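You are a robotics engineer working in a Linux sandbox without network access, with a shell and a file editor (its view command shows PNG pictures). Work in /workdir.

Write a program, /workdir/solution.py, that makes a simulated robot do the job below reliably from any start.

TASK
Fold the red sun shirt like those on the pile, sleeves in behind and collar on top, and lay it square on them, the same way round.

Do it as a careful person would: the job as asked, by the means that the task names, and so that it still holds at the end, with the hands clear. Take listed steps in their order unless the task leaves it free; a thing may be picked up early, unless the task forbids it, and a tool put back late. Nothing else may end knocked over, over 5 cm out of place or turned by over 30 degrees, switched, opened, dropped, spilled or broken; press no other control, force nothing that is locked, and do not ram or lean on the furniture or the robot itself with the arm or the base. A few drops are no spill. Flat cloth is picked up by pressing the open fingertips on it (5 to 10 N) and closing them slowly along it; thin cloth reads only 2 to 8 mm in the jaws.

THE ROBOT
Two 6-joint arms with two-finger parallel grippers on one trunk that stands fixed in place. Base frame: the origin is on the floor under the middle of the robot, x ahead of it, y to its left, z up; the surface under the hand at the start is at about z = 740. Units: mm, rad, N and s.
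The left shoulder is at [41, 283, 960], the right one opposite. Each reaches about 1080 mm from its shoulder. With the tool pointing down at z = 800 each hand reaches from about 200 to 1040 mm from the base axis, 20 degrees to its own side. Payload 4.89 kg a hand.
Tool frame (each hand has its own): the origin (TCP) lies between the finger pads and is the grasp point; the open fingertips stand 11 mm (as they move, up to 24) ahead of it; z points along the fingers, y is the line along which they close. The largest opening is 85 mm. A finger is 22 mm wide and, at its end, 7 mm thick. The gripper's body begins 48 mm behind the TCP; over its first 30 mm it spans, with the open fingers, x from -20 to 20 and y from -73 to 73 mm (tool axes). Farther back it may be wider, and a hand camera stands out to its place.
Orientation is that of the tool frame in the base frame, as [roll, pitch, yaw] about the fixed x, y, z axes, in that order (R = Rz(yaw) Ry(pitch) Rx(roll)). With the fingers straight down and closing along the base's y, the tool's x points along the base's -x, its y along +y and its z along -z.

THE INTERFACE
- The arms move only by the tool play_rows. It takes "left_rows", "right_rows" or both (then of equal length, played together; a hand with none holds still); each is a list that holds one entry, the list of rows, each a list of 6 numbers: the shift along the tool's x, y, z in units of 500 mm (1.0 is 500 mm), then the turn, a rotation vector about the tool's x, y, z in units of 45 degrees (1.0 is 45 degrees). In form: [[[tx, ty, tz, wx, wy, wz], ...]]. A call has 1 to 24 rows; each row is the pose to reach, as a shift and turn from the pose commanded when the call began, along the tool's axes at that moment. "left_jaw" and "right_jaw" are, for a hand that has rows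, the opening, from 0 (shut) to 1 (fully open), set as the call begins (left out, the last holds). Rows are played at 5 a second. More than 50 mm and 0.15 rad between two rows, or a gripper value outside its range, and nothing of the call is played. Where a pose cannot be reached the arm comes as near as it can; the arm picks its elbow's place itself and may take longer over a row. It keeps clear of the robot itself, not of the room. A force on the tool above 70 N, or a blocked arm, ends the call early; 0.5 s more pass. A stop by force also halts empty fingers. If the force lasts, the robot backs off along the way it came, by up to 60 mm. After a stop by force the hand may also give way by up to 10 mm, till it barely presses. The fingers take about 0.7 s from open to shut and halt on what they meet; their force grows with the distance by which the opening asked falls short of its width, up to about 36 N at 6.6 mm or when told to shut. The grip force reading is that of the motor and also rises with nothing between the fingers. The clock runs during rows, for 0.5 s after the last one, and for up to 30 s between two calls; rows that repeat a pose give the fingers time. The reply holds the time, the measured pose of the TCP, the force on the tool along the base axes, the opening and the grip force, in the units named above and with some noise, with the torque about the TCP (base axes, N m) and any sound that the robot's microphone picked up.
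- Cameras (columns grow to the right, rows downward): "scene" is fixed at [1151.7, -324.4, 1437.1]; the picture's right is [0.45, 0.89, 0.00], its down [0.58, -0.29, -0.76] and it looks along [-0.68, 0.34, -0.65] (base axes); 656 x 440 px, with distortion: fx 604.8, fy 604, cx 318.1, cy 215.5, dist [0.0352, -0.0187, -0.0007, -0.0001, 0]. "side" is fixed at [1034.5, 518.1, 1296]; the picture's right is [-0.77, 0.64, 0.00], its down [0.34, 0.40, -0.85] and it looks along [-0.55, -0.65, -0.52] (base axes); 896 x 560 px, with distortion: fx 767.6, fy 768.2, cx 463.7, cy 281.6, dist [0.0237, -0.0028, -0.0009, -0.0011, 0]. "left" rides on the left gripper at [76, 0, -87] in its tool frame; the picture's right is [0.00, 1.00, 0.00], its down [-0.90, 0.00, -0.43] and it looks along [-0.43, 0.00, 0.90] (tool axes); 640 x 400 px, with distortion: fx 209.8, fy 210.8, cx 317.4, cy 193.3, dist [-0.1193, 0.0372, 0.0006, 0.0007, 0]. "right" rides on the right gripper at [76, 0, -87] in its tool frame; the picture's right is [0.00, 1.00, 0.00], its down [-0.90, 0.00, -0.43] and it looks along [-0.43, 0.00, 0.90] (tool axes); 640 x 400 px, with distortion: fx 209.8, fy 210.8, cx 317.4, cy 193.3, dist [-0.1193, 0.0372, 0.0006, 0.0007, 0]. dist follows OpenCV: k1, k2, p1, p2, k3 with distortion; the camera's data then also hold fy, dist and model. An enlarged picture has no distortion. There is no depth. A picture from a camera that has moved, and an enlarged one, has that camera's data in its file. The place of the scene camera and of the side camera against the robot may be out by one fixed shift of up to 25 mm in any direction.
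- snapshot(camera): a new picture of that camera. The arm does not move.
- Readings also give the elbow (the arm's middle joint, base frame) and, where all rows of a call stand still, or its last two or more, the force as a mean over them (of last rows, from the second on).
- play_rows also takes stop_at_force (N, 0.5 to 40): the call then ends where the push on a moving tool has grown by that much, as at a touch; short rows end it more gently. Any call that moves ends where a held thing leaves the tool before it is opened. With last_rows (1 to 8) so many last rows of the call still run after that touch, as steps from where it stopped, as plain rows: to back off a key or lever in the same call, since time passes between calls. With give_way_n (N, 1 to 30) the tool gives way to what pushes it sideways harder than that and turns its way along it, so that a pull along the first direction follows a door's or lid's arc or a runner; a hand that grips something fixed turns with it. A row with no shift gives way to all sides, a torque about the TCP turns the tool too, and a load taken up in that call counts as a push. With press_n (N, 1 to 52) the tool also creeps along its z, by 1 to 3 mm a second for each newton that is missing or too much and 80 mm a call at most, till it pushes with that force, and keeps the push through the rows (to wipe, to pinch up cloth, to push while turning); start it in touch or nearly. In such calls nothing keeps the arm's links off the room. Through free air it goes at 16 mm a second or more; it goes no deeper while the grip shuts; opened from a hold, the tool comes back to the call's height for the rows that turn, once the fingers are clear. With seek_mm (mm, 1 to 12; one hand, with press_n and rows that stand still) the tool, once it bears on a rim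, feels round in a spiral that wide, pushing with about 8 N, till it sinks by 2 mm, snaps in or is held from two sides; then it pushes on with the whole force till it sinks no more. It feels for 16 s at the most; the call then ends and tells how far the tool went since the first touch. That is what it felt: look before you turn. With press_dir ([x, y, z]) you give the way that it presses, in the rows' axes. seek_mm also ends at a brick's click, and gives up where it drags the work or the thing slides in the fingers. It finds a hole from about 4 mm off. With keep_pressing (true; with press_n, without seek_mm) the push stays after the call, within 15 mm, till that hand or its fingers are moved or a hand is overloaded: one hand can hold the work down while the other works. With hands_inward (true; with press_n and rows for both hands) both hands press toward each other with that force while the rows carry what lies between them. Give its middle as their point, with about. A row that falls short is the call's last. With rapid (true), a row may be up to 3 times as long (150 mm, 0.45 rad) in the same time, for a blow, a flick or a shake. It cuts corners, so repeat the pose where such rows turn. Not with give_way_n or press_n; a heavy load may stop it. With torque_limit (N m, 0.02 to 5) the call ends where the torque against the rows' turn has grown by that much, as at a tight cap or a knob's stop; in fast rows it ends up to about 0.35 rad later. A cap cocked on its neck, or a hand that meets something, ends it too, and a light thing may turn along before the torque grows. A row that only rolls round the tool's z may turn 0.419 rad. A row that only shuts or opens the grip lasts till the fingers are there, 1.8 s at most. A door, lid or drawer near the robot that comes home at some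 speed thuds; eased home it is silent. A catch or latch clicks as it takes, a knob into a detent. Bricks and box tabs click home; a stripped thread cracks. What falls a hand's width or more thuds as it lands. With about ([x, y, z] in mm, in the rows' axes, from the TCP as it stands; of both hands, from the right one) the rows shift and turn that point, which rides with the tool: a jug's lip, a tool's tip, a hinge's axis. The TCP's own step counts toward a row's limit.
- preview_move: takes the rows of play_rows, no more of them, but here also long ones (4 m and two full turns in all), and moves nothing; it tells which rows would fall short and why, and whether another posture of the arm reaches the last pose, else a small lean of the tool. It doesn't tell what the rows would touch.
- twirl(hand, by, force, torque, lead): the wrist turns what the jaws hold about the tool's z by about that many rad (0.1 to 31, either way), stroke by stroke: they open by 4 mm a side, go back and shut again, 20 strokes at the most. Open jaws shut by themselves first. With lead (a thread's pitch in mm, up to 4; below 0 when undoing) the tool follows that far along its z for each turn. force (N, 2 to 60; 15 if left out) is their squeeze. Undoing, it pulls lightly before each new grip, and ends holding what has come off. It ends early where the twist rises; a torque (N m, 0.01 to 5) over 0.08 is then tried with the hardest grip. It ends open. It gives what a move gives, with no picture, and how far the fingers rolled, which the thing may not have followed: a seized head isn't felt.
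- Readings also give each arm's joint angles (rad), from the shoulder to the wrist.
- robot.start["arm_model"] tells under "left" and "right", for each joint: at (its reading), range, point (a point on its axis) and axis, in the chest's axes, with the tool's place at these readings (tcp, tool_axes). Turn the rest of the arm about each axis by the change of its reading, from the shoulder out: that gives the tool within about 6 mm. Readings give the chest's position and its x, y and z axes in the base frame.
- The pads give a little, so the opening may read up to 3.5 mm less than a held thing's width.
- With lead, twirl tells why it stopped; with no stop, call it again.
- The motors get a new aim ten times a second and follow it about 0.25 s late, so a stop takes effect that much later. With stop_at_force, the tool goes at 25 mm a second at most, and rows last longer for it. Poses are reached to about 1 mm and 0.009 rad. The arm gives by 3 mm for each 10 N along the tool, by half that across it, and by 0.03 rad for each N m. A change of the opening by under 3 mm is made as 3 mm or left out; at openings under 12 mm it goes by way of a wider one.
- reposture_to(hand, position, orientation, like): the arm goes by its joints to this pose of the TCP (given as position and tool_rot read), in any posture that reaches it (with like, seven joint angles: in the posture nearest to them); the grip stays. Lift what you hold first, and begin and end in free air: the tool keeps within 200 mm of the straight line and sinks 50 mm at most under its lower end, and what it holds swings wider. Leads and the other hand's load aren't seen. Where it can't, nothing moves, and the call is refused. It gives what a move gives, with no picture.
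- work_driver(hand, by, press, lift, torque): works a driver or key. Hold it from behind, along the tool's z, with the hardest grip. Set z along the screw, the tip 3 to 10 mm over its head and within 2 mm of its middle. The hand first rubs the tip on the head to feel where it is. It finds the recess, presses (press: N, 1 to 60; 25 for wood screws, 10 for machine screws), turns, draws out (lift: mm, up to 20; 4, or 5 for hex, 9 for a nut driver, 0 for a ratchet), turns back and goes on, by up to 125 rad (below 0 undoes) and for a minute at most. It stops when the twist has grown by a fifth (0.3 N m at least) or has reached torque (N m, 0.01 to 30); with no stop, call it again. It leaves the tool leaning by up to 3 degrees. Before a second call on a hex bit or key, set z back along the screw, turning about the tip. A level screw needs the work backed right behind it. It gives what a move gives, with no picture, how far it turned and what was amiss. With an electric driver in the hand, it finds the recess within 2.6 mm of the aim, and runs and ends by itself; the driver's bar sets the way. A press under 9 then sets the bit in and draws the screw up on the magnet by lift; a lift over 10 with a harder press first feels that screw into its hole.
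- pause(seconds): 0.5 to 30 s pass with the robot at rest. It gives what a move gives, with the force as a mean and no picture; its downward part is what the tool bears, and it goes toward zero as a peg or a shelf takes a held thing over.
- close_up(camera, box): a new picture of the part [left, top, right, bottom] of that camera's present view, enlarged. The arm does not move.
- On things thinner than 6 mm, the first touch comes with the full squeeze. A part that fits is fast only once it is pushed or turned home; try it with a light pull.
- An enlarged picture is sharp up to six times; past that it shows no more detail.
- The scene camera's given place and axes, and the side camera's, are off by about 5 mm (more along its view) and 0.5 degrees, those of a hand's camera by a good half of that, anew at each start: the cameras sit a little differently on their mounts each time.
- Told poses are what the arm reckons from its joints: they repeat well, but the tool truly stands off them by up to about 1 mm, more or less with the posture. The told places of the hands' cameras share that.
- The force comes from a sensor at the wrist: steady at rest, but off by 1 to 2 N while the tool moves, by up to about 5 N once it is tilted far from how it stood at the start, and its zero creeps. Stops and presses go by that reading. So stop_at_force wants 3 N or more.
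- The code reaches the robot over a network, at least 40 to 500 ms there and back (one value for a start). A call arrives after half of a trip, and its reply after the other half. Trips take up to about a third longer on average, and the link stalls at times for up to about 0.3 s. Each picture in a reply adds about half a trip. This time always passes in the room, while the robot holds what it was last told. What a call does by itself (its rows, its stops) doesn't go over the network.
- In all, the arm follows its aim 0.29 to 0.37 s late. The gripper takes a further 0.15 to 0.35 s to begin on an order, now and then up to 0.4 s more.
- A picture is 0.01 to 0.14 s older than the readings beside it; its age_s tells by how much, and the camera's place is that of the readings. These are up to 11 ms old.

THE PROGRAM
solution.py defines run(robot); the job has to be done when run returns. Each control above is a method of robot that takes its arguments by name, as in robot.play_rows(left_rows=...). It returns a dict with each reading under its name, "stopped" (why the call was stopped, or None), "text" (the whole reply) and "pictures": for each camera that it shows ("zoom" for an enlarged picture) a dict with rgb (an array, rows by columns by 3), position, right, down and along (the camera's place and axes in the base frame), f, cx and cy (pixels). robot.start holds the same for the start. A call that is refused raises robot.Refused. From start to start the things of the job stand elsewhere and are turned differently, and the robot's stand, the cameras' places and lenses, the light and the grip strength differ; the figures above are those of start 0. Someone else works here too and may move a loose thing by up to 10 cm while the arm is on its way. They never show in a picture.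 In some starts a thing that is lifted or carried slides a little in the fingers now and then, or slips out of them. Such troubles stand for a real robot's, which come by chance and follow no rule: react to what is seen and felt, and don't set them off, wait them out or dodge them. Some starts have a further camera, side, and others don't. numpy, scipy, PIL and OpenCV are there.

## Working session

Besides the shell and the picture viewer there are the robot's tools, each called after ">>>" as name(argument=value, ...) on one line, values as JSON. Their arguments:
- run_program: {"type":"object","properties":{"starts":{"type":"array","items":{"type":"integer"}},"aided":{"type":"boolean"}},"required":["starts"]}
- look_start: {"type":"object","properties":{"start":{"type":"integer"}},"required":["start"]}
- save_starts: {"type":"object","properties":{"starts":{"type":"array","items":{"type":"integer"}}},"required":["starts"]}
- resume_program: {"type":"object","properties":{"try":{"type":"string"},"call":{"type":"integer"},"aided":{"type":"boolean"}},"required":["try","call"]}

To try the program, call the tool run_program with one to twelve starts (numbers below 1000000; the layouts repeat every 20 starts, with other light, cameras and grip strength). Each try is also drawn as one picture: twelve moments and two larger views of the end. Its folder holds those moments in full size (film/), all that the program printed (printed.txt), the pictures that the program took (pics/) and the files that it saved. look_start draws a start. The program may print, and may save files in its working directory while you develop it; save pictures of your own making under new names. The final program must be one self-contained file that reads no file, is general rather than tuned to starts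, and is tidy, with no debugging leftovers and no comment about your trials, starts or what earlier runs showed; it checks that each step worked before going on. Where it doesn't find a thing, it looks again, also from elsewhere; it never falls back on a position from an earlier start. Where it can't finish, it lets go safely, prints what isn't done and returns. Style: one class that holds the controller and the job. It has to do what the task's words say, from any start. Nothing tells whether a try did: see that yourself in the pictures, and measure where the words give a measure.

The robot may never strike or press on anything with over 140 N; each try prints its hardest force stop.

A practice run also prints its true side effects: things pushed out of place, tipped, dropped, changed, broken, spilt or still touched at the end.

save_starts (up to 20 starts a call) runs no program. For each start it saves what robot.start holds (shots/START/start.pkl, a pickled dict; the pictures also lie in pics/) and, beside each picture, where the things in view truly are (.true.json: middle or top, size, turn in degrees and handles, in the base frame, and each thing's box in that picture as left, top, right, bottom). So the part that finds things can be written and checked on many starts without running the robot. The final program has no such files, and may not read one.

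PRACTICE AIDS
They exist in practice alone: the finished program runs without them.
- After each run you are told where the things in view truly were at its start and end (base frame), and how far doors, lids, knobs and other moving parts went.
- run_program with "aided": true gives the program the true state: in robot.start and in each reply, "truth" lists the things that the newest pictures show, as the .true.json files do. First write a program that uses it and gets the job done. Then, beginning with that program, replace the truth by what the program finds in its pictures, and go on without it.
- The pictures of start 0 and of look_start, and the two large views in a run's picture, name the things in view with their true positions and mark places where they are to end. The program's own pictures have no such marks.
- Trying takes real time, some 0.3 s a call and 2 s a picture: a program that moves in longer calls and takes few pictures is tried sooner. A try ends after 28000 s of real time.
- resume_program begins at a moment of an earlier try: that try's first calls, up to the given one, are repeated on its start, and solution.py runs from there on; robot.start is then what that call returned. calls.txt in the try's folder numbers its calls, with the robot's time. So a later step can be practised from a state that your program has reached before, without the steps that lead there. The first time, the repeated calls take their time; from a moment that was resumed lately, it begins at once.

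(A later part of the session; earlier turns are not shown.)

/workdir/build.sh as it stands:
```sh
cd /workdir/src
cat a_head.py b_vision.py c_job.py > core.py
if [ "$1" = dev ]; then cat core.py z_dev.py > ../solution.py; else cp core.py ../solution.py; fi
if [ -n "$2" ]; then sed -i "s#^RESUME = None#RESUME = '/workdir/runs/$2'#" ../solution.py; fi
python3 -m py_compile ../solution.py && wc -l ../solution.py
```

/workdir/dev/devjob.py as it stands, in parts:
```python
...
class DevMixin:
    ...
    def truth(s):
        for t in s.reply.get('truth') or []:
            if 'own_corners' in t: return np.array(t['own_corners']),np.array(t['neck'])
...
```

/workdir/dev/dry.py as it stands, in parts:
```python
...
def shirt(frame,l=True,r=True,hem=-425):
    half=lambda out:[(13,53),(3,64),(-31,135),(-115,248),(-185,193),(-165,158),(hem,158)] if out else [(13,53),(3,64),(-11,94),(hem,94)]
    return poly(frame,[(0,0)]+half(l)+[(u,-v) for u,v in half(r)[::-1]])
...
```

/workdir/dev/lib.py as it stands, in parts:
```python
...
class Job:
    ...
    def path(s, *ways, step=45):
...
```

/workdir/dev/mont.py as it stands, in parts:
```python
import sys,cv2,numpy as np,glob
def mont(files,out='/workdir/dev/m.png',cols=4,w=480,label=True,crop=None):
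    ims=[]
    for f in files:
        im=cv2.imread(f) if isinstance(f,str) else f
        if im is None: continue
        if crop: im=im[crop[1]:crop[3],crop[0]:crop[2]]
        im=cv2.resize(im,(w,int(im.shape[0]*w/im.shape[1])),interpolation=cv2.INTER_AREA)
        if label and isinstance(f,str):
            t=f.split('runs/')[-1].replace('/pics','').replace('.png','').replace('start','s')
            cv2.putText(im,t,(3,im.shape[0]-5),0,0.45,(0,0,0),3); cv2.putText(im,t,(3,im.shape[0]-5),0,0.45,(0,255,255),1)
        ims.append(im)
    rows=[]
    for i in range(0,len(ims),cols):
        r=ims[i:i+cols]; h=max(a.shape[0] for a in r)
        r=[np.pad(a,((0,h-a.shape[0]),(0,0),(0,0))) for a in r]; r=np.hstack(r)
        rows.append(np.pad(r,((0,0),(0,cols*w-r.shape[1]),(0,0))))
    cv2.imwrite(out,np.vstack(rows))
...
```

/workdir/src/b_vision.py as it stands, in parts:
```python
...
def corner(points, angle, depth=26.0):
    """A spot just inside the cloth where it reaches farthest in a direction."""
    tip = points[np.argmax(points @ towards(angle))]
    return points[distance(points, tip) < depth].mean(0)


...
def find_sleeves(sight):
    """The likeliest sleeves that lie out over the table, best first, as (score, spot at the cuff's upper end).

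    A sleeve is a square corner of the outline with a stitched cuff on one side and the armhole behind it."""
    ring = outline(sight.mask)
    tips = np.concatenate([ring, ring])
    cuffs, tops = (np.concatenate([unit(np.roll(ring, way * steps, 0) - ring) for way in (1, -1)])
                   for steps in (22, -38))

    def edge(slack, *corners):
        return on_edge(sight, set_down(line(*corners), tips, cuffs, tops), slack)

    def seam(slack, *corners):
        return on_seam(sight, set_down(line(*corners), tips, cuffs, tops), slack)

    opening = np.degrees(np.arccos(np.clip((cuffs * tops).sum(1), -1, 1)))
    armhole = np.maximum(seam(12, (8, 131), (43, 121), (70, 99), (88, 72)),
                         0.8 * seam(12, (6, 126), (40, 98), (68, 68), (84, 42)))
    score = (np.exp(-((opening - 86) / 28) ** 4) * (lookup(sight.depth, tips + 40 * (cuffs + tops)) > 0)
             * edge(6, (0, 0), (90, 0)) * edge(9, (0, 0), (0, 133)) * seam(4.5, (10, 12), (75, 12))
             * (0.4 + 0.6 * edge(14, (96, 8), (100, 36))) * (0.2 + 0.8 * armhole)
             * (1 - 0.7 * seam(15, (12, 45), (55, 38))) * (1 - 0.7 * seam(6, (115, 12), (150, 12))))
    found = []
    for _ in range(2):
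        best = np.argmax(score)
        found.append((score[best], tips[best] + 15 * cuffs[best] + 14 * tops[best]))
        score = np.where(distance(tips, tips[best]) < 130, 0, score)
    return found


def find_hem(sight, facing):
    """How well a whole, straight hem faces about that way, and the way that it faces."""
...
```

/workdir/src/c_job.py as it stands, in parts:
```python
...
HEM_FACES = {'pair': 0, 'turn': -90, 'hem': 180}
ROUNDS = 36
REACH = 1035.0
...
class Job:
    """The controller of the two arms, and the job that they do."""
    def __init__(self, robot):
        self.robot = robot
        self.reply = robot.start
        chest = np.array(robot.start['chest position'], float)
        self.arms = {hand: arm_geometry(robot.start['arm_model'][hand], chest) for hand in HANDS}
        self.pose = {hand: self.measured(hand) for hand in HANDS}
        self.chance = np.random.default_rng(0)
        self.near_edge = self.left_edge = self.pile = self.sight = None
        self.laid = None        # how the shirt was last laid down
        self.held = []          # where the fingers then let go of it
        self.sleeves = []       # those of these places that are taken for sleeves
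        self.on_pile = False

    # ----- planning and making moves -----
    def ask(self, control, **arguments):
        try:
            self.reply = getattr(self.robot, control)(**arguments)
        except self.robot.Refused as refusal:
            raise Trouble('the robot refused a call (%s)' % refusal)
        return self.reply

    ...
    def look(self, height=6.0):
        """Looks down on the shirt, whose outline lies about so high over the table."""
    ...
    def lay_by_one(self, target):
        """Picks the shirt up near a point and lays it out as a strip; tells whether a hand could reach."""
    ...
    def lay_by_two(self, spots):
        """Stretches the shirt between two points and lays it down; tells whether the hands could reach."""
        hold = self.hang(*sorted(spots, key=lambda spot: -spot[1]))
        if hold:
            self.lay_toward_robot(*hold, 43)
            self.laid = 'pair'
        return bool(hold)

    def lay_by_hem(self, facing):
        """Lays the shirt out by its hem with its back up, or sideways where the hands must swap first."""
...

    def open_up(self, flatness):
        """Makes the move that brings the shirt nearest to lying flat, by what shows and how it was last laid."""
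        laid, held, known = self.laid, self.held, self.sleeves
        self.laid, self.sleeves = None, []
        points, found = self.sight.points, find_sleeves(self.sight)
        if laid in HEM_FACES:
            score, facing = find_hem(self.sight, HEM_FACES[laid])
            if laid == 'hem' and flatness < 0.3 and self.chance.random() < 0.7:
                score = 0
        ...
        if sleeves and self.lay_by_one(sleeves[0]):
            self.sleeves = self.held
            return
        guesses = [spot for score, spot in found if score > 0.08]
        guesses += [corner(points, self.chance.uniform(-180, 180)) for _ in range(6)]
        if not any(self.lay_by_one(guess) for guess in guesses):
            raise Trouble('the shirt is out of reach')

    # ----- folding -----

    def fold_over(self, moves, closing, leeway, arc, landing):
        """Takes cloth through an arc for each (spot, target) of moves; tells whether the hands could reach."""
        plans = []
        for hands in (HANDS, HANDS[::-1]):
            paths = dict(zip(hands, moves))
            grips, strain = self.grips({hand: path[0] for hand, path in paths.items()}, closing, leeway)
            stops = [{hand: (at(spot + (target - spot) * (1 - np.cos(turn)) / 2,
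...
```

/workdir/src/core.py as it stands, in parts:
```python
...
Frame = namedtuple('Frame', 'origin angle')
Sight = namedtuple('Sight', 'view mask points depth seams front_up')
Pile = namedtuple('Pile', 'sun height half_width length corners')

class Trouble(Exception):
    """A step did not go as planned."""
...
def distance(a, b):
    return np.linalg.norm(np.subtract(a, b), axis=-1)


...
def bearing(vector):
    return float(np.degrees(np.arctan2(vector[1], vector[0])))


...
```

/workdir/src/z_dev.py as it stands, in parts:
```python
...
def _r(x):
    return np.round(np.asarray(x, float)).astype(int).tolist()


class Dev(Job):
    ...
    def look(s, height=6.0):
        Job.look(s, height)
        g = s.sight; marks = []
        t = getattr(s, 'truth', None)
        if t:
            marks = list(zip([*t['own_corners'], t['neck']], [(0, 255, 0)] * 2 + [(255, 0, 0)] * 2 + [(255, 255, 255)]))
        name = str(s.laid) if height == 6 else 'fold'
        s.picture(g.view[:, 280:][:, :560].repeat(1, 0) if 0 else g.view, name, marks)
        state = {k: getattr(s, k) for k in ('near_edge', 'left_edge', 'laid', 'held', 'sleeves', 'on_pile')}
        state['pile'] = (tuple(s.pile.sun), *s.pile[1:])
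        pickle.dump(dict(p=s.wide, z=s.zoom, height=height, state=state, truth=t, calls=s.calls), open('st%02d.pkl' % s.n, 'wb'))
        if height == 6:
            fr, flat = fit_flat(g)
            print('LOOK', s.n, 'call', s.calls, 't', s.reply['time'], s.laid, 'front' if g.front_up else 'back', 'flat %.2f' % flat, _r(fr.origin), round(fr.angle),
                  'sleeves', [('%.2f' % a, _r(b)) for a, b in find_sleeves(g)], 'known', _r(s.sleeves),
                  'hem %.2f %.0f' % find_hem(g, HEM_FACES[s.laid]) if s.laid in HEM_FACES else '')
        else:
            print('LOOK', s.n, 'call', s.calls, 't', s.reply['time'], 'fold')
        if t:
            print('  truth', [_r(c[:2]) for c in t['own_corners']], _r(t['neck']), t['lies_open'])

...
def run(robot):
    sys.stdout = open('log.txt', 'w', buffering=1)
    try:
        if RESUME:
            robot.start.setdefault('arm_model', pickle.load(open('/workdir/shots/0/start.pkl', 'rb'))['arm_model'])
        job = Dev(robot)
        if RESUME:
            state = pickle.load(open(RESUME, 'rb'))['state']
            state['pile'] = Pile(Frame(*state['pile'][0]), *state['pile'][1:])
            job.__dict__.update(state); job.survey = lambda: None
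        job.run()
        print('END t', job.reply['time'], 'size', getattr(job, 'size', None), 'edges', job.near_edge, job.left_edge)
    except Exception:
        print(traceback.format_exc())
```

>>> run_program(starts=[0,1,2,4,6,8,9,12,13,14,16,19], aided=true)

```text
start 0: the program ran to its end; ended at 15 s after 13 calls; force stops 0; side effects: none; picture: runs/020_start0/film.png
truly, at the start (base frame, mm): red sun shirt middle [822.0, 9.0, 766.0], its own corners (two of the hem, then the upper outer ends) [[840.0, 1.0, 741.0], [806.0, 60.0, 741.0], [784.0, 96.0, 745.0], [888.0, -64.0, 741.0]], the middle of its top edge [822.0, 124.0, 741.0], 24% lying open; folded sun shirt middle [832.0, -353.0, 771.0], turned -72.0 degrees; folded sun shirt middle [845.0, -353.0, 750.0], turned -74.0 degrees
truly, at the end (base frame, mm): red sun shirt middle [822.0, 9.0, 766.0], its own corners (two of the hem, then the upper outer ends) [[840.0, 1.0, 741.0], [806.0, 60.0, 741.0], [784.0, 96.0, 745.0], [888.0, -64.0, 741.0]], the middle of its top edge [822.0, 124.0, 741.0], 24% lying open; folded sun shirt middle [832.0, -353.0, 771.0], turned -72.0 degrees; folded sun shirt middle [845.0, -353.0, 750.0], turned -74.0 degrees

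start 1: the program ran to its end; ended at 16 s after 13 calls; force stops 0; side effects: none; picture: runs/020_start1/film.png
truly, at the start (base frame, mm): red sun shirt middle [822.0, 9.0, 766.0], its own corners (two of the hem, then the upper outer ends) [[840.0, 1.0, 741.0], [806.0, 60.0, 741.0], [784.0, 96.0, 745.0], [888.0, -64.0, 741.0]], the middle of its top edge [822.0, 124.0, 741.0], 24% lying open; folded sun shirt middle [831.0, -305.0, 771.0], turned -92.0 degrees; folded sun shirt middle [842.0, -315.0, 750.0], turned -94.0 degrees
truly, at the end (base frame, mm): red sun shirt middle [822.0, 9.0, 766.0], its own corners (two of the hem, then the upper outer ends) [[840.0, 1.0, 741.0], [806.0, 60.0, 741.0], [784.0, 96.0, 745.0], [888.0, -64.0, 741.0]], the middle of its top edge [822.0, 124.0, 741.0], 24% lying open; folded sun shirt middle [831.0, -305.0, 771.0], turned -92.0 degrees; folded sun shirt middle [842.0, -315.0, 750.0], turned -94.0 degrees

start 2: the program ran to its end; ended at 16 s after 13 calls; force stops 0; side effects: none; picture: runs/020_start2/film.png
truly, at the start (base frame, mm): red sun shirt middle [822.0, 9.0, 766.0], its own corners (two of the hem, then the upper outer ends) [[840.0, 1.0, 741.0], [806.0, 60.0, 741.0], [784.0, 96.0, 745.0], [888.0, -64.0, 741.0]], the middle of its top edge [822.0, 124.0, 741.0], 24% lying open
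truly, at the end (base frame, mm): red sun shirt middle [822.0, 9.0, 766.0], its own corners (two of the hem, then the upper outer ends) [[840.0, 1.0, 741.0], [806.0, 60.0, 741.0], [784.0, 96.0, 745.0], [888.0, -64.0, 741.0]], the middle of its top edge [822.0, 124.0, 741.0], 24% lying open; folded sun shirt middle [881.0, -309.0, 771.0], turned -121.0 degrees; folded sun shirt middle [884.0, -316.0, 750.0], turned -124.0 degrees

start 4: the program ran to its end; ended at 13 s after 13 calls; force stops 0; side effects: none; picture: runs/020_start4/film.png
truly, at the start (base frame, mm): red sun shirt middle [822.0, 9.0, 766.0], its own corners (two of the hem, then the upper outer ends) [[840.0, 1.0, 741.0], [806.0, 60.0, 741.0], [784.0, 96.0, 745.0], [888.0, -64.0, 741.0]], the middle of its top edge [822.0, 124.0, 741.0], 24% lying open; folded sun shirt middle [816.0, -356.0, 771.0], turned -72.0 degrees; folded sun shirt middle [829.0, -356.0, 750.0], turned -74.0 degrees
truly, at the end (base frame, mm): red sun shirt middle [822.0, 9.0, 766.0], its own corners (two of the hem, then the upper outer ends) [[840.0, 1.0, 741.0], [806.0, 60.0, 741.0], [784.0, 96.0, 745.0], [888.0, -64.0, 741.0]], the middle of its top edge [822.0, 124.0, 741.0], 24% lying open; folded sun shirt middle [816.0, -356.0, 771.0], turned -72.0 degrees; folded sun shirt middle [829.0, -356.0, 750.0], turned -74.0 degrees

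start 6: the program ran to its end; ended at 19 s after 13 calls; force stops 0; side effects: none; picture: runs/020_start6/film.png
truly, at the start (base frame, mm): red sun shirt middle [822.0, 9.0, 766.0], its own corners (two of the hem, then the upper outer ends) [[840.0, 1.0, 741.0], [806.0, 60.0, 741.0], [784.0, 96.0, 745.0], [888.0, -64.0, 741.0]], the middle of its top edge [822.0, 124.0, 741.0], 24% lying open; folded sun shirt middle [859.0, -299.0, 771.0], turned -83.0 degrees; folded sun shirt middle [873.0, -301.0, 750.0], turned -86.0 degrees
truly, at the end (base frame, mm): red sun shirt middle [822.0, 9.0, 766.0], its own corners (two of the hem, then the upper outer ends) [[840.0, 1.0, 741.0], [806.0, 60.0, 741.0], [784.0, 96.0, 745.0], [888.0, -64.0, 741.0]], the middle of its top edge [822.0, 124.0, 741.0], 24% lying open; folded sun shirt middle [859.0, -299.0, 771.0], turned -83.0 degrees; folded sun shirt middle [873.0, -301.0, 750.0], turned -86.0 degrees

start 8: the program ran to its end; ended at 18 s after 13 calls; force stops 0; side effects: none; picture: runs/020_start8/film.png
truly, at the start (base frame, mm): red sun shirt middle [822.0, 9.0, 766.0], its own corners (two of the hem, then the upper outer ends) [[840.0, 1.0, 741.0], [806.0, 60.0, 741.0], [784.0, 96.0, 745.0], [888.0, -64.0, 741.0]], the middle of its top edge [822.0, 124.0, 741.0], 24% lying open; folded sun shirt middle [810.0, -255.0, 771.0], turned -63.0 degrees; folded sun shirt middle [823.0, -261.0, 750.0], turned -65.0 degrees
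truly, at the end (base frame, mm): red sun shirt middle [822.0, 9.0, 766.0], its own corners (two of the hem, then the upper outer ends) [[840.0, 1.0, 741.0], [806.0, 60.0, 741.0], [784.0, 96.0, 745.0], [888.0, -64.0, 741.0]], the middle of its top edge [822.0, 124.0, 741.0], 24% lying open; folded sun shirt middle [810.0, -255.0, 771.0], turned -63.0 degrees; folded sun shirt middle [823.0, -261.0, 750.0], turned -65.0 degrees

start 9: the program ran to its end; ended at 13 s after 13 calls; force stops 0; side effects: none; picture: runs/020_start9/film.png
truly, at the start (base frame, mm): red sun shirt middle [822.0, 9.0, 766.0], its own corners (two of the hem, then the upper outer ends) [[840.0, 1.0, 741.0], [806.0, 60.0, 741.0], [784.0, 96.0, 745.0], [888.0, -64.0, 741.0]], the middle of its top edge [822.0, 124.0, 741.0], 24% lying open; folded sun shirt middle [842.0, -252.0, 771.0], turned -75.0 degrees; folded sun shirt middle [855.0, -251.0, 750.0], turned -78.0 degrees
truly, at the end (base frame, mm): red sun shirt middle [822.0, 9.0, 766.0], its own corners (two of the hem, then the upper outer ends) [[840.0, 1.0, 741.0], [806.0, 60.0, 741.0], [784.0, 96.0, 745.0], [888.0, -64.0, 741.0]], the middle of its top edge [822.0, 124.0, 741.0], 24% lying open; folded sun shirt middle [842.0, -252.0, 771.0], turned -75.0 degrees; folded sun shirt middle [855.0, -251.0, 750.0], turned -78.0 degrees

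start 12: the program ran to its end; ended at 15 s after 13 calls; force stops 0; side effects: none; picture: runs/020_start12/film.png
truly, at the start (base frame, mm): red sun shirt middle [822.0, 9.0, 766.0], its own corners (two of the hem, then the upper outer ends) [[840.0, 1.0, 741.0], [806.0, 60.0, 741.0], [784.0, 96.0, 745.0], [888.0, -64.0, 741.0]], the middle of its top edge [822.0, 124.0, 741.0], 24% lying open; folded sun shirt middle [856.0, -261.0, 771.0], turned -115.0 degrees; folded sun shirt middle [860.0, -268.0, 750.0], turned -117.0 degrees
truly, at the end (base frame, mm): red sun shirt middle [822.0, 9.0, 766.0], its own corners (two of the hem, then the upper outer ends) [[840.0, 1.0, 741.0], [806.0, 60.0, 741.0], [784.0, 96.0, 745.0], [888.0, -64.0, 741.0]], the middle of its top edge [822.0, 124.0, 741.0], 24% lying open; folded sun shirt middle [856.0, -261.0, 771.0], turned -115.0 degrees; folded sun shirt middle [860.0, -268.0, 750.0], turned -117.0 degrees

start 13: the program ran to its end; ended at 18 s after 13 calls; force stops 0; side effects: none; picture: runs/020_start13/film.png
truly, at the start (base frame, mm): red sun shirt middle [822.0, 9.0, 766.0], its own corners (two of the hem, then the upper outer ends) [[840.0, 1.0, 741.0], [806.0, 60.0, 741.0], [784.0, 96.0, 745.0], [888.0, -64.0, 741.0]], the middle of its top edge [822.0, 124.0, 741.0], 24% lying open
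truly, at the end (base frame, mm): red sun shirt middle [822.0, 9.0, 766.0], its own corners (two of the hem, then the upper outer ends) [[840.0, 1.0, 741.0], [806.0, 60.0, 741.0], [784.0, 96.0, 745.0], [888.0, -64.0, 741.0]], the middle of its top edge [822.0, 124.0, 741.0], 24% lying open; folded sun shirt middle [908.0, -233.0, 771.0], turned -74.0 degrees; folded sun shirt middle [921.0, -232.0, 750.0], turned -76.0 degrees

start 14: the program ran to its end; ended at 16 s after 13 calls; force stops 0; side effects: none; picture: runs/020_start14/film.png
truly, at the start (base frame, mm): red sun shirt middle [822.0, 9.0, 766.0], its own corners (two of the hem, then the upper outer ends) [[840.0, 1.0, 741.0], [806.0, 60.0, 741.0], [784.0, 96.0, 745.0], [888.0, -64.0, 741.0]], the middle of its top edge [822.0, 124.0, 741.0], 24% lying open; folded sun shirt middle [804.0, -246.0, 771.0], turned -78.0 degrees; folded sun shirt middle [818.0, -245.0, 750.0], turned -80.0 degrees
truly, at the end (base frame, mm): red sun shirt middle [822.0, 9.0, 766.0], its own corners (two of the hem, then the upper outer ends) [[840.0, 1.0, 741.0], [806.0, 60.0, 741.0], [784.0, 96.0, 745.0], [888.0, -64.0, 741.0]], the middle of its top edge [822.0, 124.0, 741.0], 24% lying open; folded sun shirt middle [804.0, -246.0, 771.0], turned -78.0 degrees; folded sun shirt middle [818.0, -245.0, 750.0], turned -80.0 degrees

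start 16: the program ran to its end; ended at 14 s after 13 calls; force stops 0; side effects: none; picture: runs/020_start16/film.png
truly, at the start (base frame, mm): red sun shirt middle [822.0, 9.0, 766.0], its own corners (two of the hem, then the upper outer ends) [[840.0, 1.0, 741.0], [806.0, 60.0, 741.0], [784.0, 96.0, 745.0], [888.0, -64.0, 741.0]], the middle of its top edge [822.0, 124.0, 741.0], 24% lying open; folded sun shirt middle [926.0, -302.0, 771.0], turned -107.0 degrees
truly, at the end (base frame, mm): red sun shirt middle [822.0, 9.0, 766.0], its own corners (two of the hem, then the upper outer ends) [[840.0, 1.0, 741.0], [806.0, 60.0, 741.0], [784.0, 96.0, 745.0], [888.0, -64.0, 741.0]], the middle of its top edge [822.0, 124.0, 741.0], 24% lying open; folded sun shirt middle [926.0, -302.0, 771.0], turned -107.0 degrees; folded sun shirt middle [933.0, -312.0, 750.0], turned -110.0 degrees

start 19: the program ran to its end; ended at 15 s after 13 calls; force stops 0; side effects: none; picture: runs/020_start19/film.png
truly, at the start (base frame, mm): red sun shirt middle [822.0, 9.0, 766.0], its own corners (two of the hem, then the upper outer ends) [[840.0, 1.0, 741.0], [806.0, 60.0, 741.0], [784.0, 96.0, 745.0], [888.0, -64.0, 741.0]], the middle of its top edge [822.0, 124.0, 741.0], 24% lying open; folded sun shirt middle [893.0, -248.0, 771.0], turned -122.0 degrees; folded sun shirt middle [896.0, -256.0, 750.0], turned -124.0 degrees
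truly, at the end (base frame, mm): red sun shirt middle [822.0, 9.0, 766.0], its own corners (two of the hem, then the upper outer ends) [[840.0, 1.0, 741.0], [806.0, 60.0, 741.0], [784.0, 96.0, 745.0], [888.0, -64.0, 741.0]], the middle of its top edge [822.0, 124.0, 741.0], 24% lying open; folded sun shirt middle [893.0, -248.0, 771.0], turned -122.0 degrees; folded sun shirt middle [896.0, -256.0, 750.0], turned -124.0 degrees
```

```bash
cd /workdir; tail -22 runs/020_start0/log.txt | cut -c1-170; grep -h "< feel" runs/020_start*/log.txt | tr '\n' ' '; cat runs/020_start100/log.txt 2>/dev/null
```

```text
  > feel_height [[794, -363], 33.0]
    play 8 6  t 9.0 R [794, -364, 66] yaw-0 lean0 e1 w12.1  real 1
    play 9 8 {'stop_at_force': 3} t 11.1 R [794, -364, 43] yaw-0 lean0 e43 w12.1  real 1
    play 10 2  t 12.4 R [794, -363, 102] yaw-0 lean0 e1 w12.1  real 1
  < feel_height 42.5
  < measure_pile [[[794, -363], 19.4], 42.5, 93.7, 228.6, [[694, -299], [757, -476], [910, -223], [972, -400]]]
    play 11 4  t 14.7 L [799, 200, 430] yaw0 lean8 e1 w85.0 R [760, -329, 250] yaw-0 lean0 e1 w85.0  real 2
Traceback (most recent call last):
  File "solution.py", line 1119, in run
    job.run()
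    ~~~~~~~^^
  File "solution.py", line 1006, in run
    self.work()
    ~~~~~~~~~^^
  File "solution.py", line 992, in work
    self.look()
    ~~~~~~~~~^^
  File "solution.py", line 1074, in look
    print('LOOK', s.n, 'call', s.calls, 't', s.reply['time'], s.laid, 'front' if g.front_up else 'back', 'flat %.2f' % flat, _r(fr.origin), round(fr.angle),
                                             ~~~~~~~^^^^^^^^
KeyError: 'time'

  < feel_height 42.5   < feel_height 42.3   < feel_height 42.7   < feel_height 42.1   < feel_height 42.3   < feel_height 42.0   < feel_height 41.6   < feel_height 41.6   < feel_height 41.5   < feel_height 41.9   < feel_height 41.9   < feel_height 41.4 
```

```bash
cd /workdir/src; python3 - <<'EOF'
s=open('c_job.py').read()
s=s.replace("self.reply = getattr(self.robot, control)(**arguments)","self.reply = {**self.reply, 'stopped': None, **getattr(self.robot, control)(**arguments)}")
open('c_job.py','w').write(s)
EOF
cd ..; bash build.sh dev; sed -i 's/^ROUNDS = 36/ROUNDS = 10/' solution.py; cat > dev/sheet.py <<'EOF'
import sys,glob,cv2,numpy as np
# sheet.py run starts width cols [name filter]
run=sys.argv[1]; starts=sys.argv[2].split(','); w=int(sys.argv[3]); cols=int(sys.argv[4]); pat=sys.argv[5].split(',') if len(sys.argv)>5 else ['']
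last=int(sys.argv[6]) if len(sys.argv)>6 else 0
rows=[]
for k in starts:
    ims=[]
    fs=[f for f in sorted(glob.glob('/workdir/runs/%s_start%s/[0-9]*.png'%(run,k)))[2:] if any(p in f.split('/')[-1] for p in pat)]
    for f in fs[-last:]:
        im=cv2.imread(f); im=im[10:385,20:540] if 'stack' not in f else im[40:370,370:828]
        im=cv2.resize(im,(w,int(w*375/520)),interpolation=cv2.INTER_AREA)
        cv2.putText(im,k+' '+f.split('/')[-1][:-4],(3,12),0,0.42,(0,255,255),1); ims.append(im)
    for i in range(0,len(ims),cols): rows.append(np.hstack(ims[i:i+cols]))
W=max(r.shape[1] for r in rows)
cv2.imwrite('/workdir/dev/m.png',np.vstack([np.pad(r,((0,2),(0,W-r.shape[1]),(0,0))) for r in rows]))
EOF
```

```text
1122 ../solution.py
```

>>> run_program(starts=[0,14], aided=true)

```text
start 0: the program ran to its end; ended at 360 s after 153 calls; force stops 0; side effects: none; picture: runs/021_start0/film.png
truly, at the start (base frame, mm): red sun shirt middle [822.0, 9.0, 766.0], its own corners (two of the hem, then the upper outer ends) [[840.0, 1.0, 741.0], [806.0, 60.0, 741.0], [784.0, 96.0, 745.0], [888.0, -64.0, 741.0]], the middle of its top edge [822.0, 124.0, 741.0], 24% lying open; folded sun shirt middle [832.0, -353.0, 771.0], turned -72.0 degrees; folded sun shirt middle [845.0, -353.0, 750.0], turned -74.0 degrees
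truly, at the end (base frame, mm): red sun shirt middle [856.0, 178.0, 744.0], its own corners (two of the hem, then the upper outer ends) [[1020.0, -40.0, 742.0], [720.0, -48.0, 753.0], [693.0, 276.0, 741.0], [1023.0, 276.0, 741.0]], the middle of its top edge [842.0, 375.0, 742.0], 92% lying open; folded sun shirt middle [832.0, -353.0, 771.0], turned -72.0 degrees; folded sun shirt middle [845.0, -353.0, 750.0], turned -74.0 degrees

start 14: the program ran to its end; ended at 376 s after 145 calls; force stops 0; side effects: none; picture: runs/021_start14/film.png
truly, at the start (base frame, mm): red sun shirt middle [822.0, 9.0, 766.0], its own corners (two of the hem, then the upper outer ends) [[840.0, 1.0, 741.0], [806.0, 60.0, 741.0], [784.0, 96.0, 745.0], [888.0, -64.0, 741.0]], the middle of its top edge [822.0, 124.0, 741.0], 24% lying open; folded sun shirt middle [804.0, -246.0, 771.0], turned -78.0 degrees; folded sun shirt middle [818.0, -245.0, 750.0], turned -80.0 degrees
truly, at the end (base frame, mm): red sun shirt middle [861.0, 186.0, 745.0], its own corners (two of the hem, then the upper outer ends) [[1010.0, -34.0, 742.0], [717.0, -33.0, 748.0], [693.0, 248.0, 752.0], [1050.0, 296.0, 741.0]], the middle of its top edge [859.0, 384.0, 742.0], 91% lying open; folded sun shirt middle [804.0, -246.0, 771.0], turned -78.0 degrees; folded sun shirt middle [818.0, -245.0, 750.0], turned -80.0 degrees
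```

```bash
cd /workdir; for k in 0 14; do grep "LOOK\|TROUBLE\|> lay\|!" runs/021_start$k/log.txt | cut -c1-190; done; python3 dev/sheet.py 021 0,14 380 5
```

```text
LOOK 2 call 13 t 14.6 None back flat -1.68 [896, 27] 20 sleeves [('0.05', [787, 129]), ('0.02', [723, 33])] known [] 
  > lay_by_one [[845, 108]]
LOOK 3 call 24 t 42.8 strip back flat -1.58 [911, 260] -7 sleeves [('0.02', [797, 476]), ('0.01', [784, 150])] known [] 
  > lay_by_two [[[830, 470], [795, 135]]]
LOOK 4 call 39 t 83.1 pair back flat 0.00 [916, 73] -22 sleeves [('0.25', [895, 30]), ('0.19', [860, 253])] known [] hem 0.32 -64
  > lay_by_one [[895, 30]]
LOOK 5 call 58 t 128.1 strip back flat -1.95 [855, 148] -14 sleeves [('0.07', [887, 122]), ('0.03', [771, 78])] known [[831, 469]] 
  > lay_by_two [[[831, 469], [775, 70]]]
LOOK 6 call 73 t 162.8 pair back flat -1.93 [757, -27] -22 sleeves [('0.01', [665, -113]), ('0.01', [791, 9])] known [[670, 325]] hem 0.01 19
  > lay_by_one [[670, 325]]
LOOK 7 call 84 t 188.7 strip back flat -1.81 [883, 114] -18 sleeves [('0.04', [845, 63]), ('0.02', [857, 449])] known [[832, 467]] 
  > lay_by_two [[[832, 467], [846, 56]]]
LOOK 8 call 99 t 223.2 pair back flat -1.74 [788, 147] 20 sleeves [('0.02', [824, 139]), ('0.01', [670, -124])] known [[670, 328]] hem 0.01 -28
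  > lay_by_one [[670, 328]]
LOOK 9 call 110 t 249.2 strip back flat -1.49 [902, 281] 3 sleeves [('0.03', [835, 450]), ('0.02', [819, 59])] known [[836, 465]] 
  > lay_by_two [[[836, 465], [828, 47]]]
LOOK 10 call 125 t 285.1 pair front flat -0.00 [964, 104] -13 sleeves [('0.76', [664, -98]), ('0.49', [971, 206])] known [[670, 325]] hem 0.46 68
  > lay_by_two [[[664, -98], [971, 206]]]
LOOK 11 call 140 t 320.2 pair back flat -0.03 [961, 149] 11 sleeves [('0.08', [935, 250]), ('0.07', [683, 315])] known [] hem 0.89 5
  > lay_by_hem [4.6]
LOOK 2 call 13 t 14.9 None back flat -1.67 [901, 31] 21 sleeves [('0.06', [791, 131]), ('0.05', [727, 37])] known [] 
  > lay_by_one [[848, 111]]
LOOK 3 call 24 t 40.6 strip back flat -1.32 [927, 322] 4 sleeves [('0.18', [875, 86]), ('0.08', [736, 157])] known [] 
  > lay_by_two [[[830, 486], [824, 84]]]
LOOK 4 call 39 t 86.1 pair back flat -1.68 [772, 325] 25 sleeves [('0.16', [816, 296]), ('0.03', [672, 416])] known [] hem 0.00 0
  > lay_by_one [[816, 296]]
LOOK 5 call 50 t 117.4 strip back flat -1.68 [898, 232] -14 sleeves [('0.11', [745, 67]), ('0.02', [821, 472])] known [] 
  > lay_by_two [[[830, 485], [748, 59]]]
LOOK 6 call 65 t 154.2 pair front flat -0.15 [923, 225] 17 sleeves [('0.75', [925, 105]), ('0.03', [670, 449])] known [] hem 0.10 -61
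  > lay_by_one [[925, 105]]
LOOK 7 call 76 t 185.9 strip back flat -1.85 [895, 271] -11 sleeves [('0.30', [755, 53]), ('0.05', [818, 477])] known [[831, 483]] 
  > lay_by_two [[[755, 53], [831, 483]]]
LOOK 8 call 91 t 224.8 pair back flat -0.20 [926, 235] 18 sleeves [('0.73', [928, 110]), ('0.10', [663, 462])] known [] hem 0.04 20
  > lay_by_one [[928, 110]]
LOOK 9 call 102 t 252.9 strip back flat -1.76 [868, 217] -2 sleeves [('0.04', [747, 57]), ('0.01', [835, 475])] known [[830, 482]] 
  > lay_by_two [[[830, 482], [746, 47]]]
LOOK 10 call 117 t 292.1 pair front flat -0.33 [938, 210] 14 sleeves [('0.76', [942, 104]), ('0.14', [667, 442])] known [[672, 444]] hem 0.09 23
  > lay_by_two [[[942, 104], [672, 444]]]
LOOK 11 call 132 t 331.8 pair back flat -0.16 [951, 227] 6 sleeves [('0.10', [678, -11]), ('0.05', [940, 60])] known [] hem 0.97 1
  > lay_by_hem [0.6]
```

View /workdir/dev/m.png

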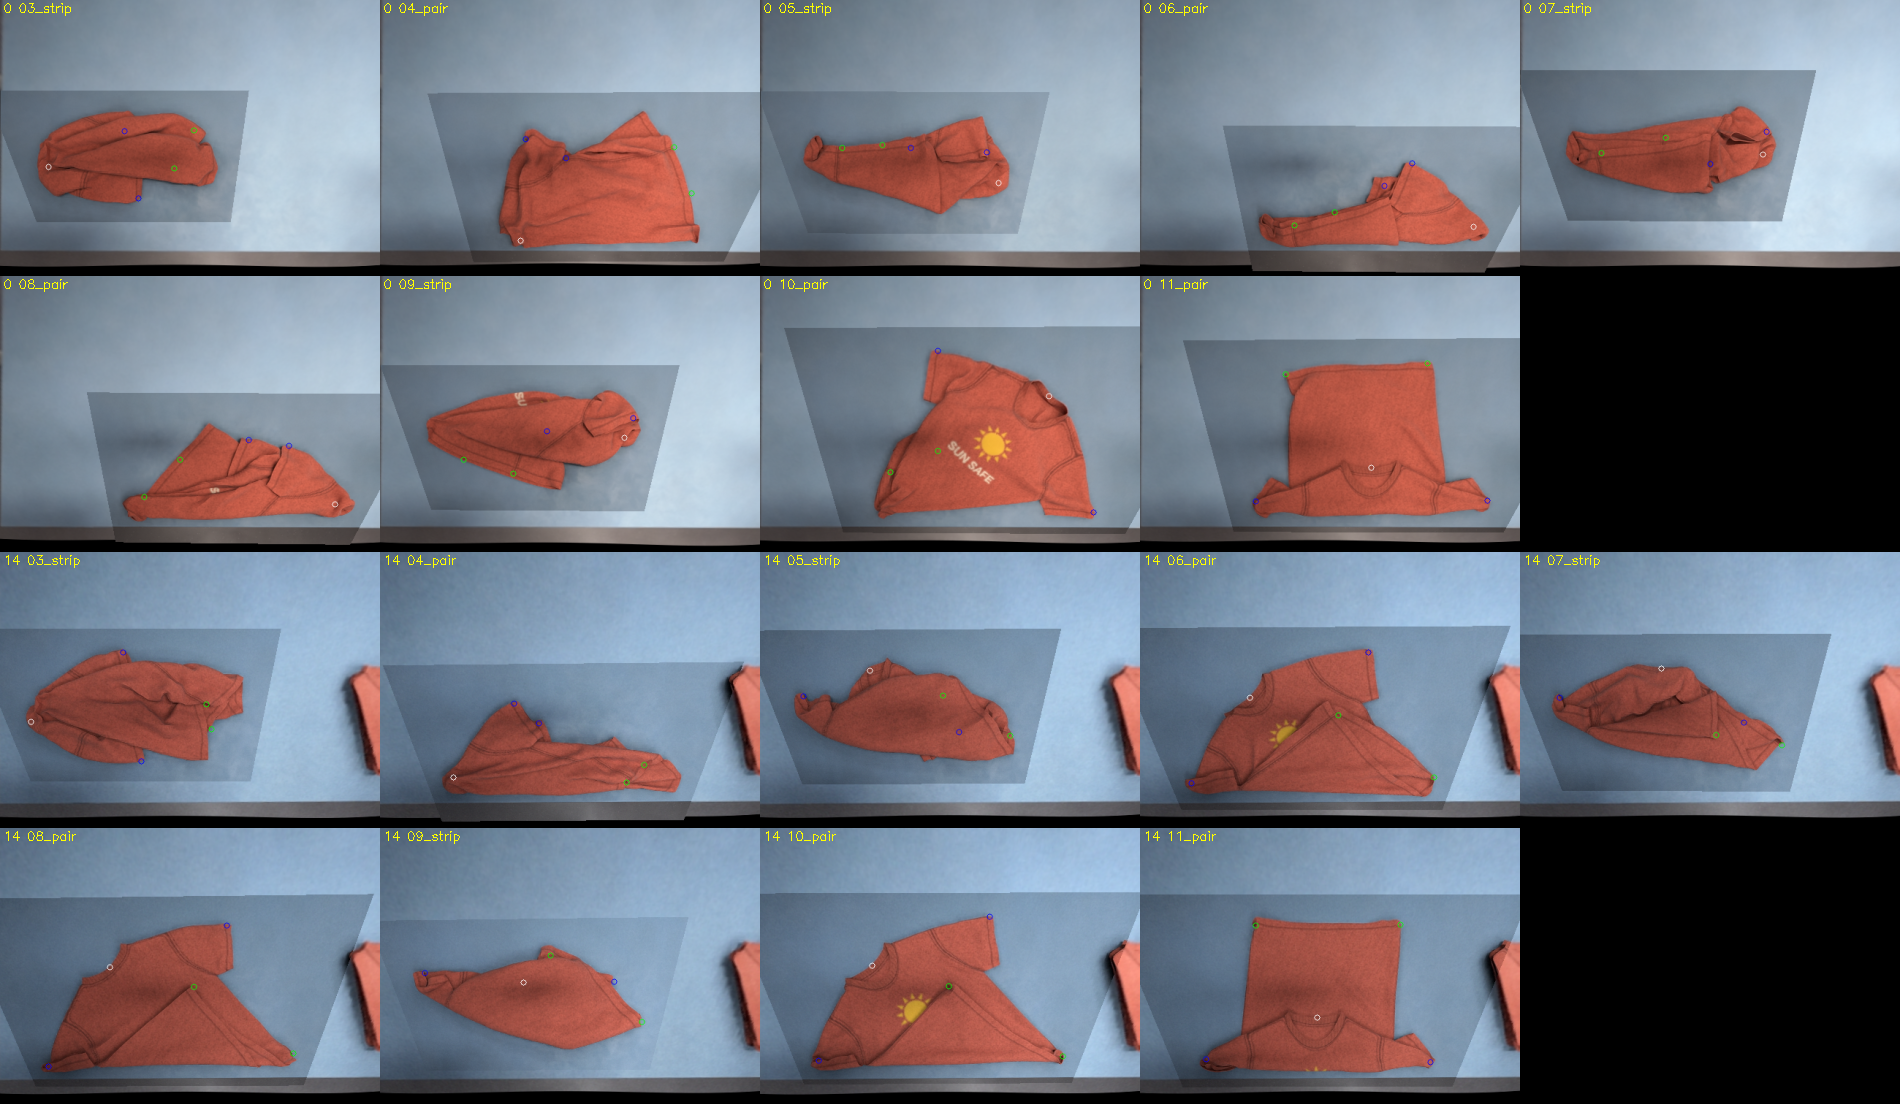

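```bash
cd /workdir/src; python3 - <<'EOF'
s=open('b_vision.py').read()
s=s.replace('''best first, as (score, spot at the cuff's upper end).

    A sleeve is a square corner of the outline with a stitched cuff on one side and the armhole behind it."""''','''best first.

    A sleeve is a square corner of the outline with a stitched cuff on one side and the armhole behind it.
    Each is given by the upper end of its cuff, and with the place where the other would lie on a flat shirt."""''')
s=s.replace("found.append((score[best], tips[best] + 15 * cuffs[best] + 14 * tops[best]))","""tip, cuff, top = tips[best], cuffs[best], tops[best]
        found.append(Sleeve(score[best], tip + 15 * cuff + 14 * top, tip + 290 * cuff + 385 * top))""")
open('b_vision.py','w').write(s)
s=open('a_head.py').read()
s=s.replace("Pile = namedtuple(","Sleeve = namedtuple('Sleeve', 'score spot other')\nPile = namedtuple(")
open('a_head.py','w').write(s)
s=open('c_job.py').read()
s=s.replace("        self.sleeves = []       # those of these places that are taken for sleeves\n","")
a=s.index('    def open_up('); b=s.index('    # ----- folding')
s=s[:a]+'''    def likely_ends(self, laid, sleeves):
        """Two points to stretch the shirt between, its sleeves where they can be told; or None."""
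        points, sure = self.sight.points, [sleeve for sleeve in sleeves if sleeve.score > 0.35]
        if len(sure) == 2:
            return [sleeve.spot for sleeve in sure]
        for spot in self.held if laid else []:
            if sure and (distance(spot, sure[0].other) < 160 or laid == 'strip' and distance(spot, sure[0].spot) > 300):
                return [spot, sure[0].spot]
        if laid == 'strip':
            return [self.held[0], corner(points, bearing(points.mean(0) - self.held[0]))]
        if laid == 'hem':
            return [corner(points, 60), corner(points, -60)]
        return None

    def open_up(self, flatness):
        """Makes the move that brings the shirt nearest to lying flat, by what shows and how it was last laid."""
        laid, self.laid = self.laid, None
        if laid in HEM_FACES and (laid != 'hem' or flatness > 0.3 or self.chance.random() < 0.3):
            score, facing = find_hem(self.sight, HEM_FACES[laid])
            if score > (0.5 if laid == 'pair' else 0.15) and self.lay_by_hem(facing):
                return
        sleeves = find_sleeves(self.sight)
        ends = self.likely_ends(laid, sleeves)
        if ends and distance(*ends) > 150 and self.lay_by_two(ends):
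            return
        odds = [(sleeve.score * self.chance.uniform(0.5, 1), sleeve.spot) for sleeve in sleeves]
        guesses = [spot for score, spot in sorted(odds, key=lambda odd: -odd[0]) if score > 0.08]
        guesses += [corner(self.sight.points, angle) for angle in self.angles]
        self.angles = self.angles[1:] + self.angles[:1]
        if not any(self.lay_by_one(guess) for guess in guesses):
            raise Trouble('the shirt is out of reach')

'''+s[b:]
s=s.replace("        self.on_pile = False\n","        self.angles = [-50, 30, -20, 60, 0, -90, 90]    # the ways in which to try for a corner, in turn\n        self.on_pile = False\n")
open('c_job.py','w').write(s)
s=open('z_dev.py').read()
s=s.replace("'held', 'sleeves', 'on_pile'","'held', 'on_pile'").replace("for a, b in find_sleeves(g)], 'known', _r(s.sleeves),","for a, b, c in find_sleeves(g)],")
s=s.replace("        print('END t'","        print('TRUTH', getattr(job, 'truth', None))\n        print('END t'")
open('z_dev.py','w').write(s)
EOF
cd ..; bash build.sh dev; sed -i 's/^ROUNDS = 36/ROUNDS = 11/' solution.py
cat > dev/st.py <<'EOF'
import sys; sys.path.insert(0,'/workdir/src')
from core import *
import pickle,glob
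def load(f):
    d=pickle.load(open(f,'rb')); st=dict(d['state']); st['pile']=Pile(Frame(*st['pile'][0]),*st['pile'][1:])
    class R: start=pickle.load(open('/workdir/shots/0/start.pkl','rb'))
    j=Job(R); j.__dict__.update(st); j.move_empty=lambda *a,**k:None; j.snapshot=lambda c:d['p']; j.track_pile=lambda p:None
    j.ask=lambda *a,**k:{'pictures':{'zoom':d['z']}}
    j.look(d['height']); j.truth=d['truth']; j.d=d
    return j
EOF
cd dev; python3 - <<'EOF'
from st import *
for f in sorted(glob.glob('/workdir/runs/021*/st*.pkl')):
    j=load(f); sl=find_sleeves(j.sight); e=j.likely_ends(j.laid,sl); T=np.array(j.truth['own_corners'])[2:,:2]
    if j.laid=='pair': print(f[18:],round(sl[0].score,2),[round(distance(h,sl[0].other)) for h in j.held],e and [round(distance(T,x).min()) for x in e])
    if j.laid is None: print(corner(j.sight.points,-50))
EOF
```

```text
1124 ../solution.py
[905.21929825 -83.24561404]
start0/st04.pkl 0.25 [233, 312] None
start0/st06.pkl 0.01 [266, 557] None
start0/st08.pkl 0.02 [392, 192] None
start0/st10.pkl 0.76 [378, 521] [17, 21]
start0/st11.pkl 0.08 [364, 130] None
[910.54310345 -79.35775862]
start14/st04.pkl 0.16 [294, 494] None
start14/st06.pkl 0.75 [60, 491] [22, 15]
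start14/st08.pkl 0.73 [48, 507] [28, 18]
start14/st10.pkl 0.76 [68, 475] [6, 22]
start14/st11.pkl 0.1 [165, 588] None
```

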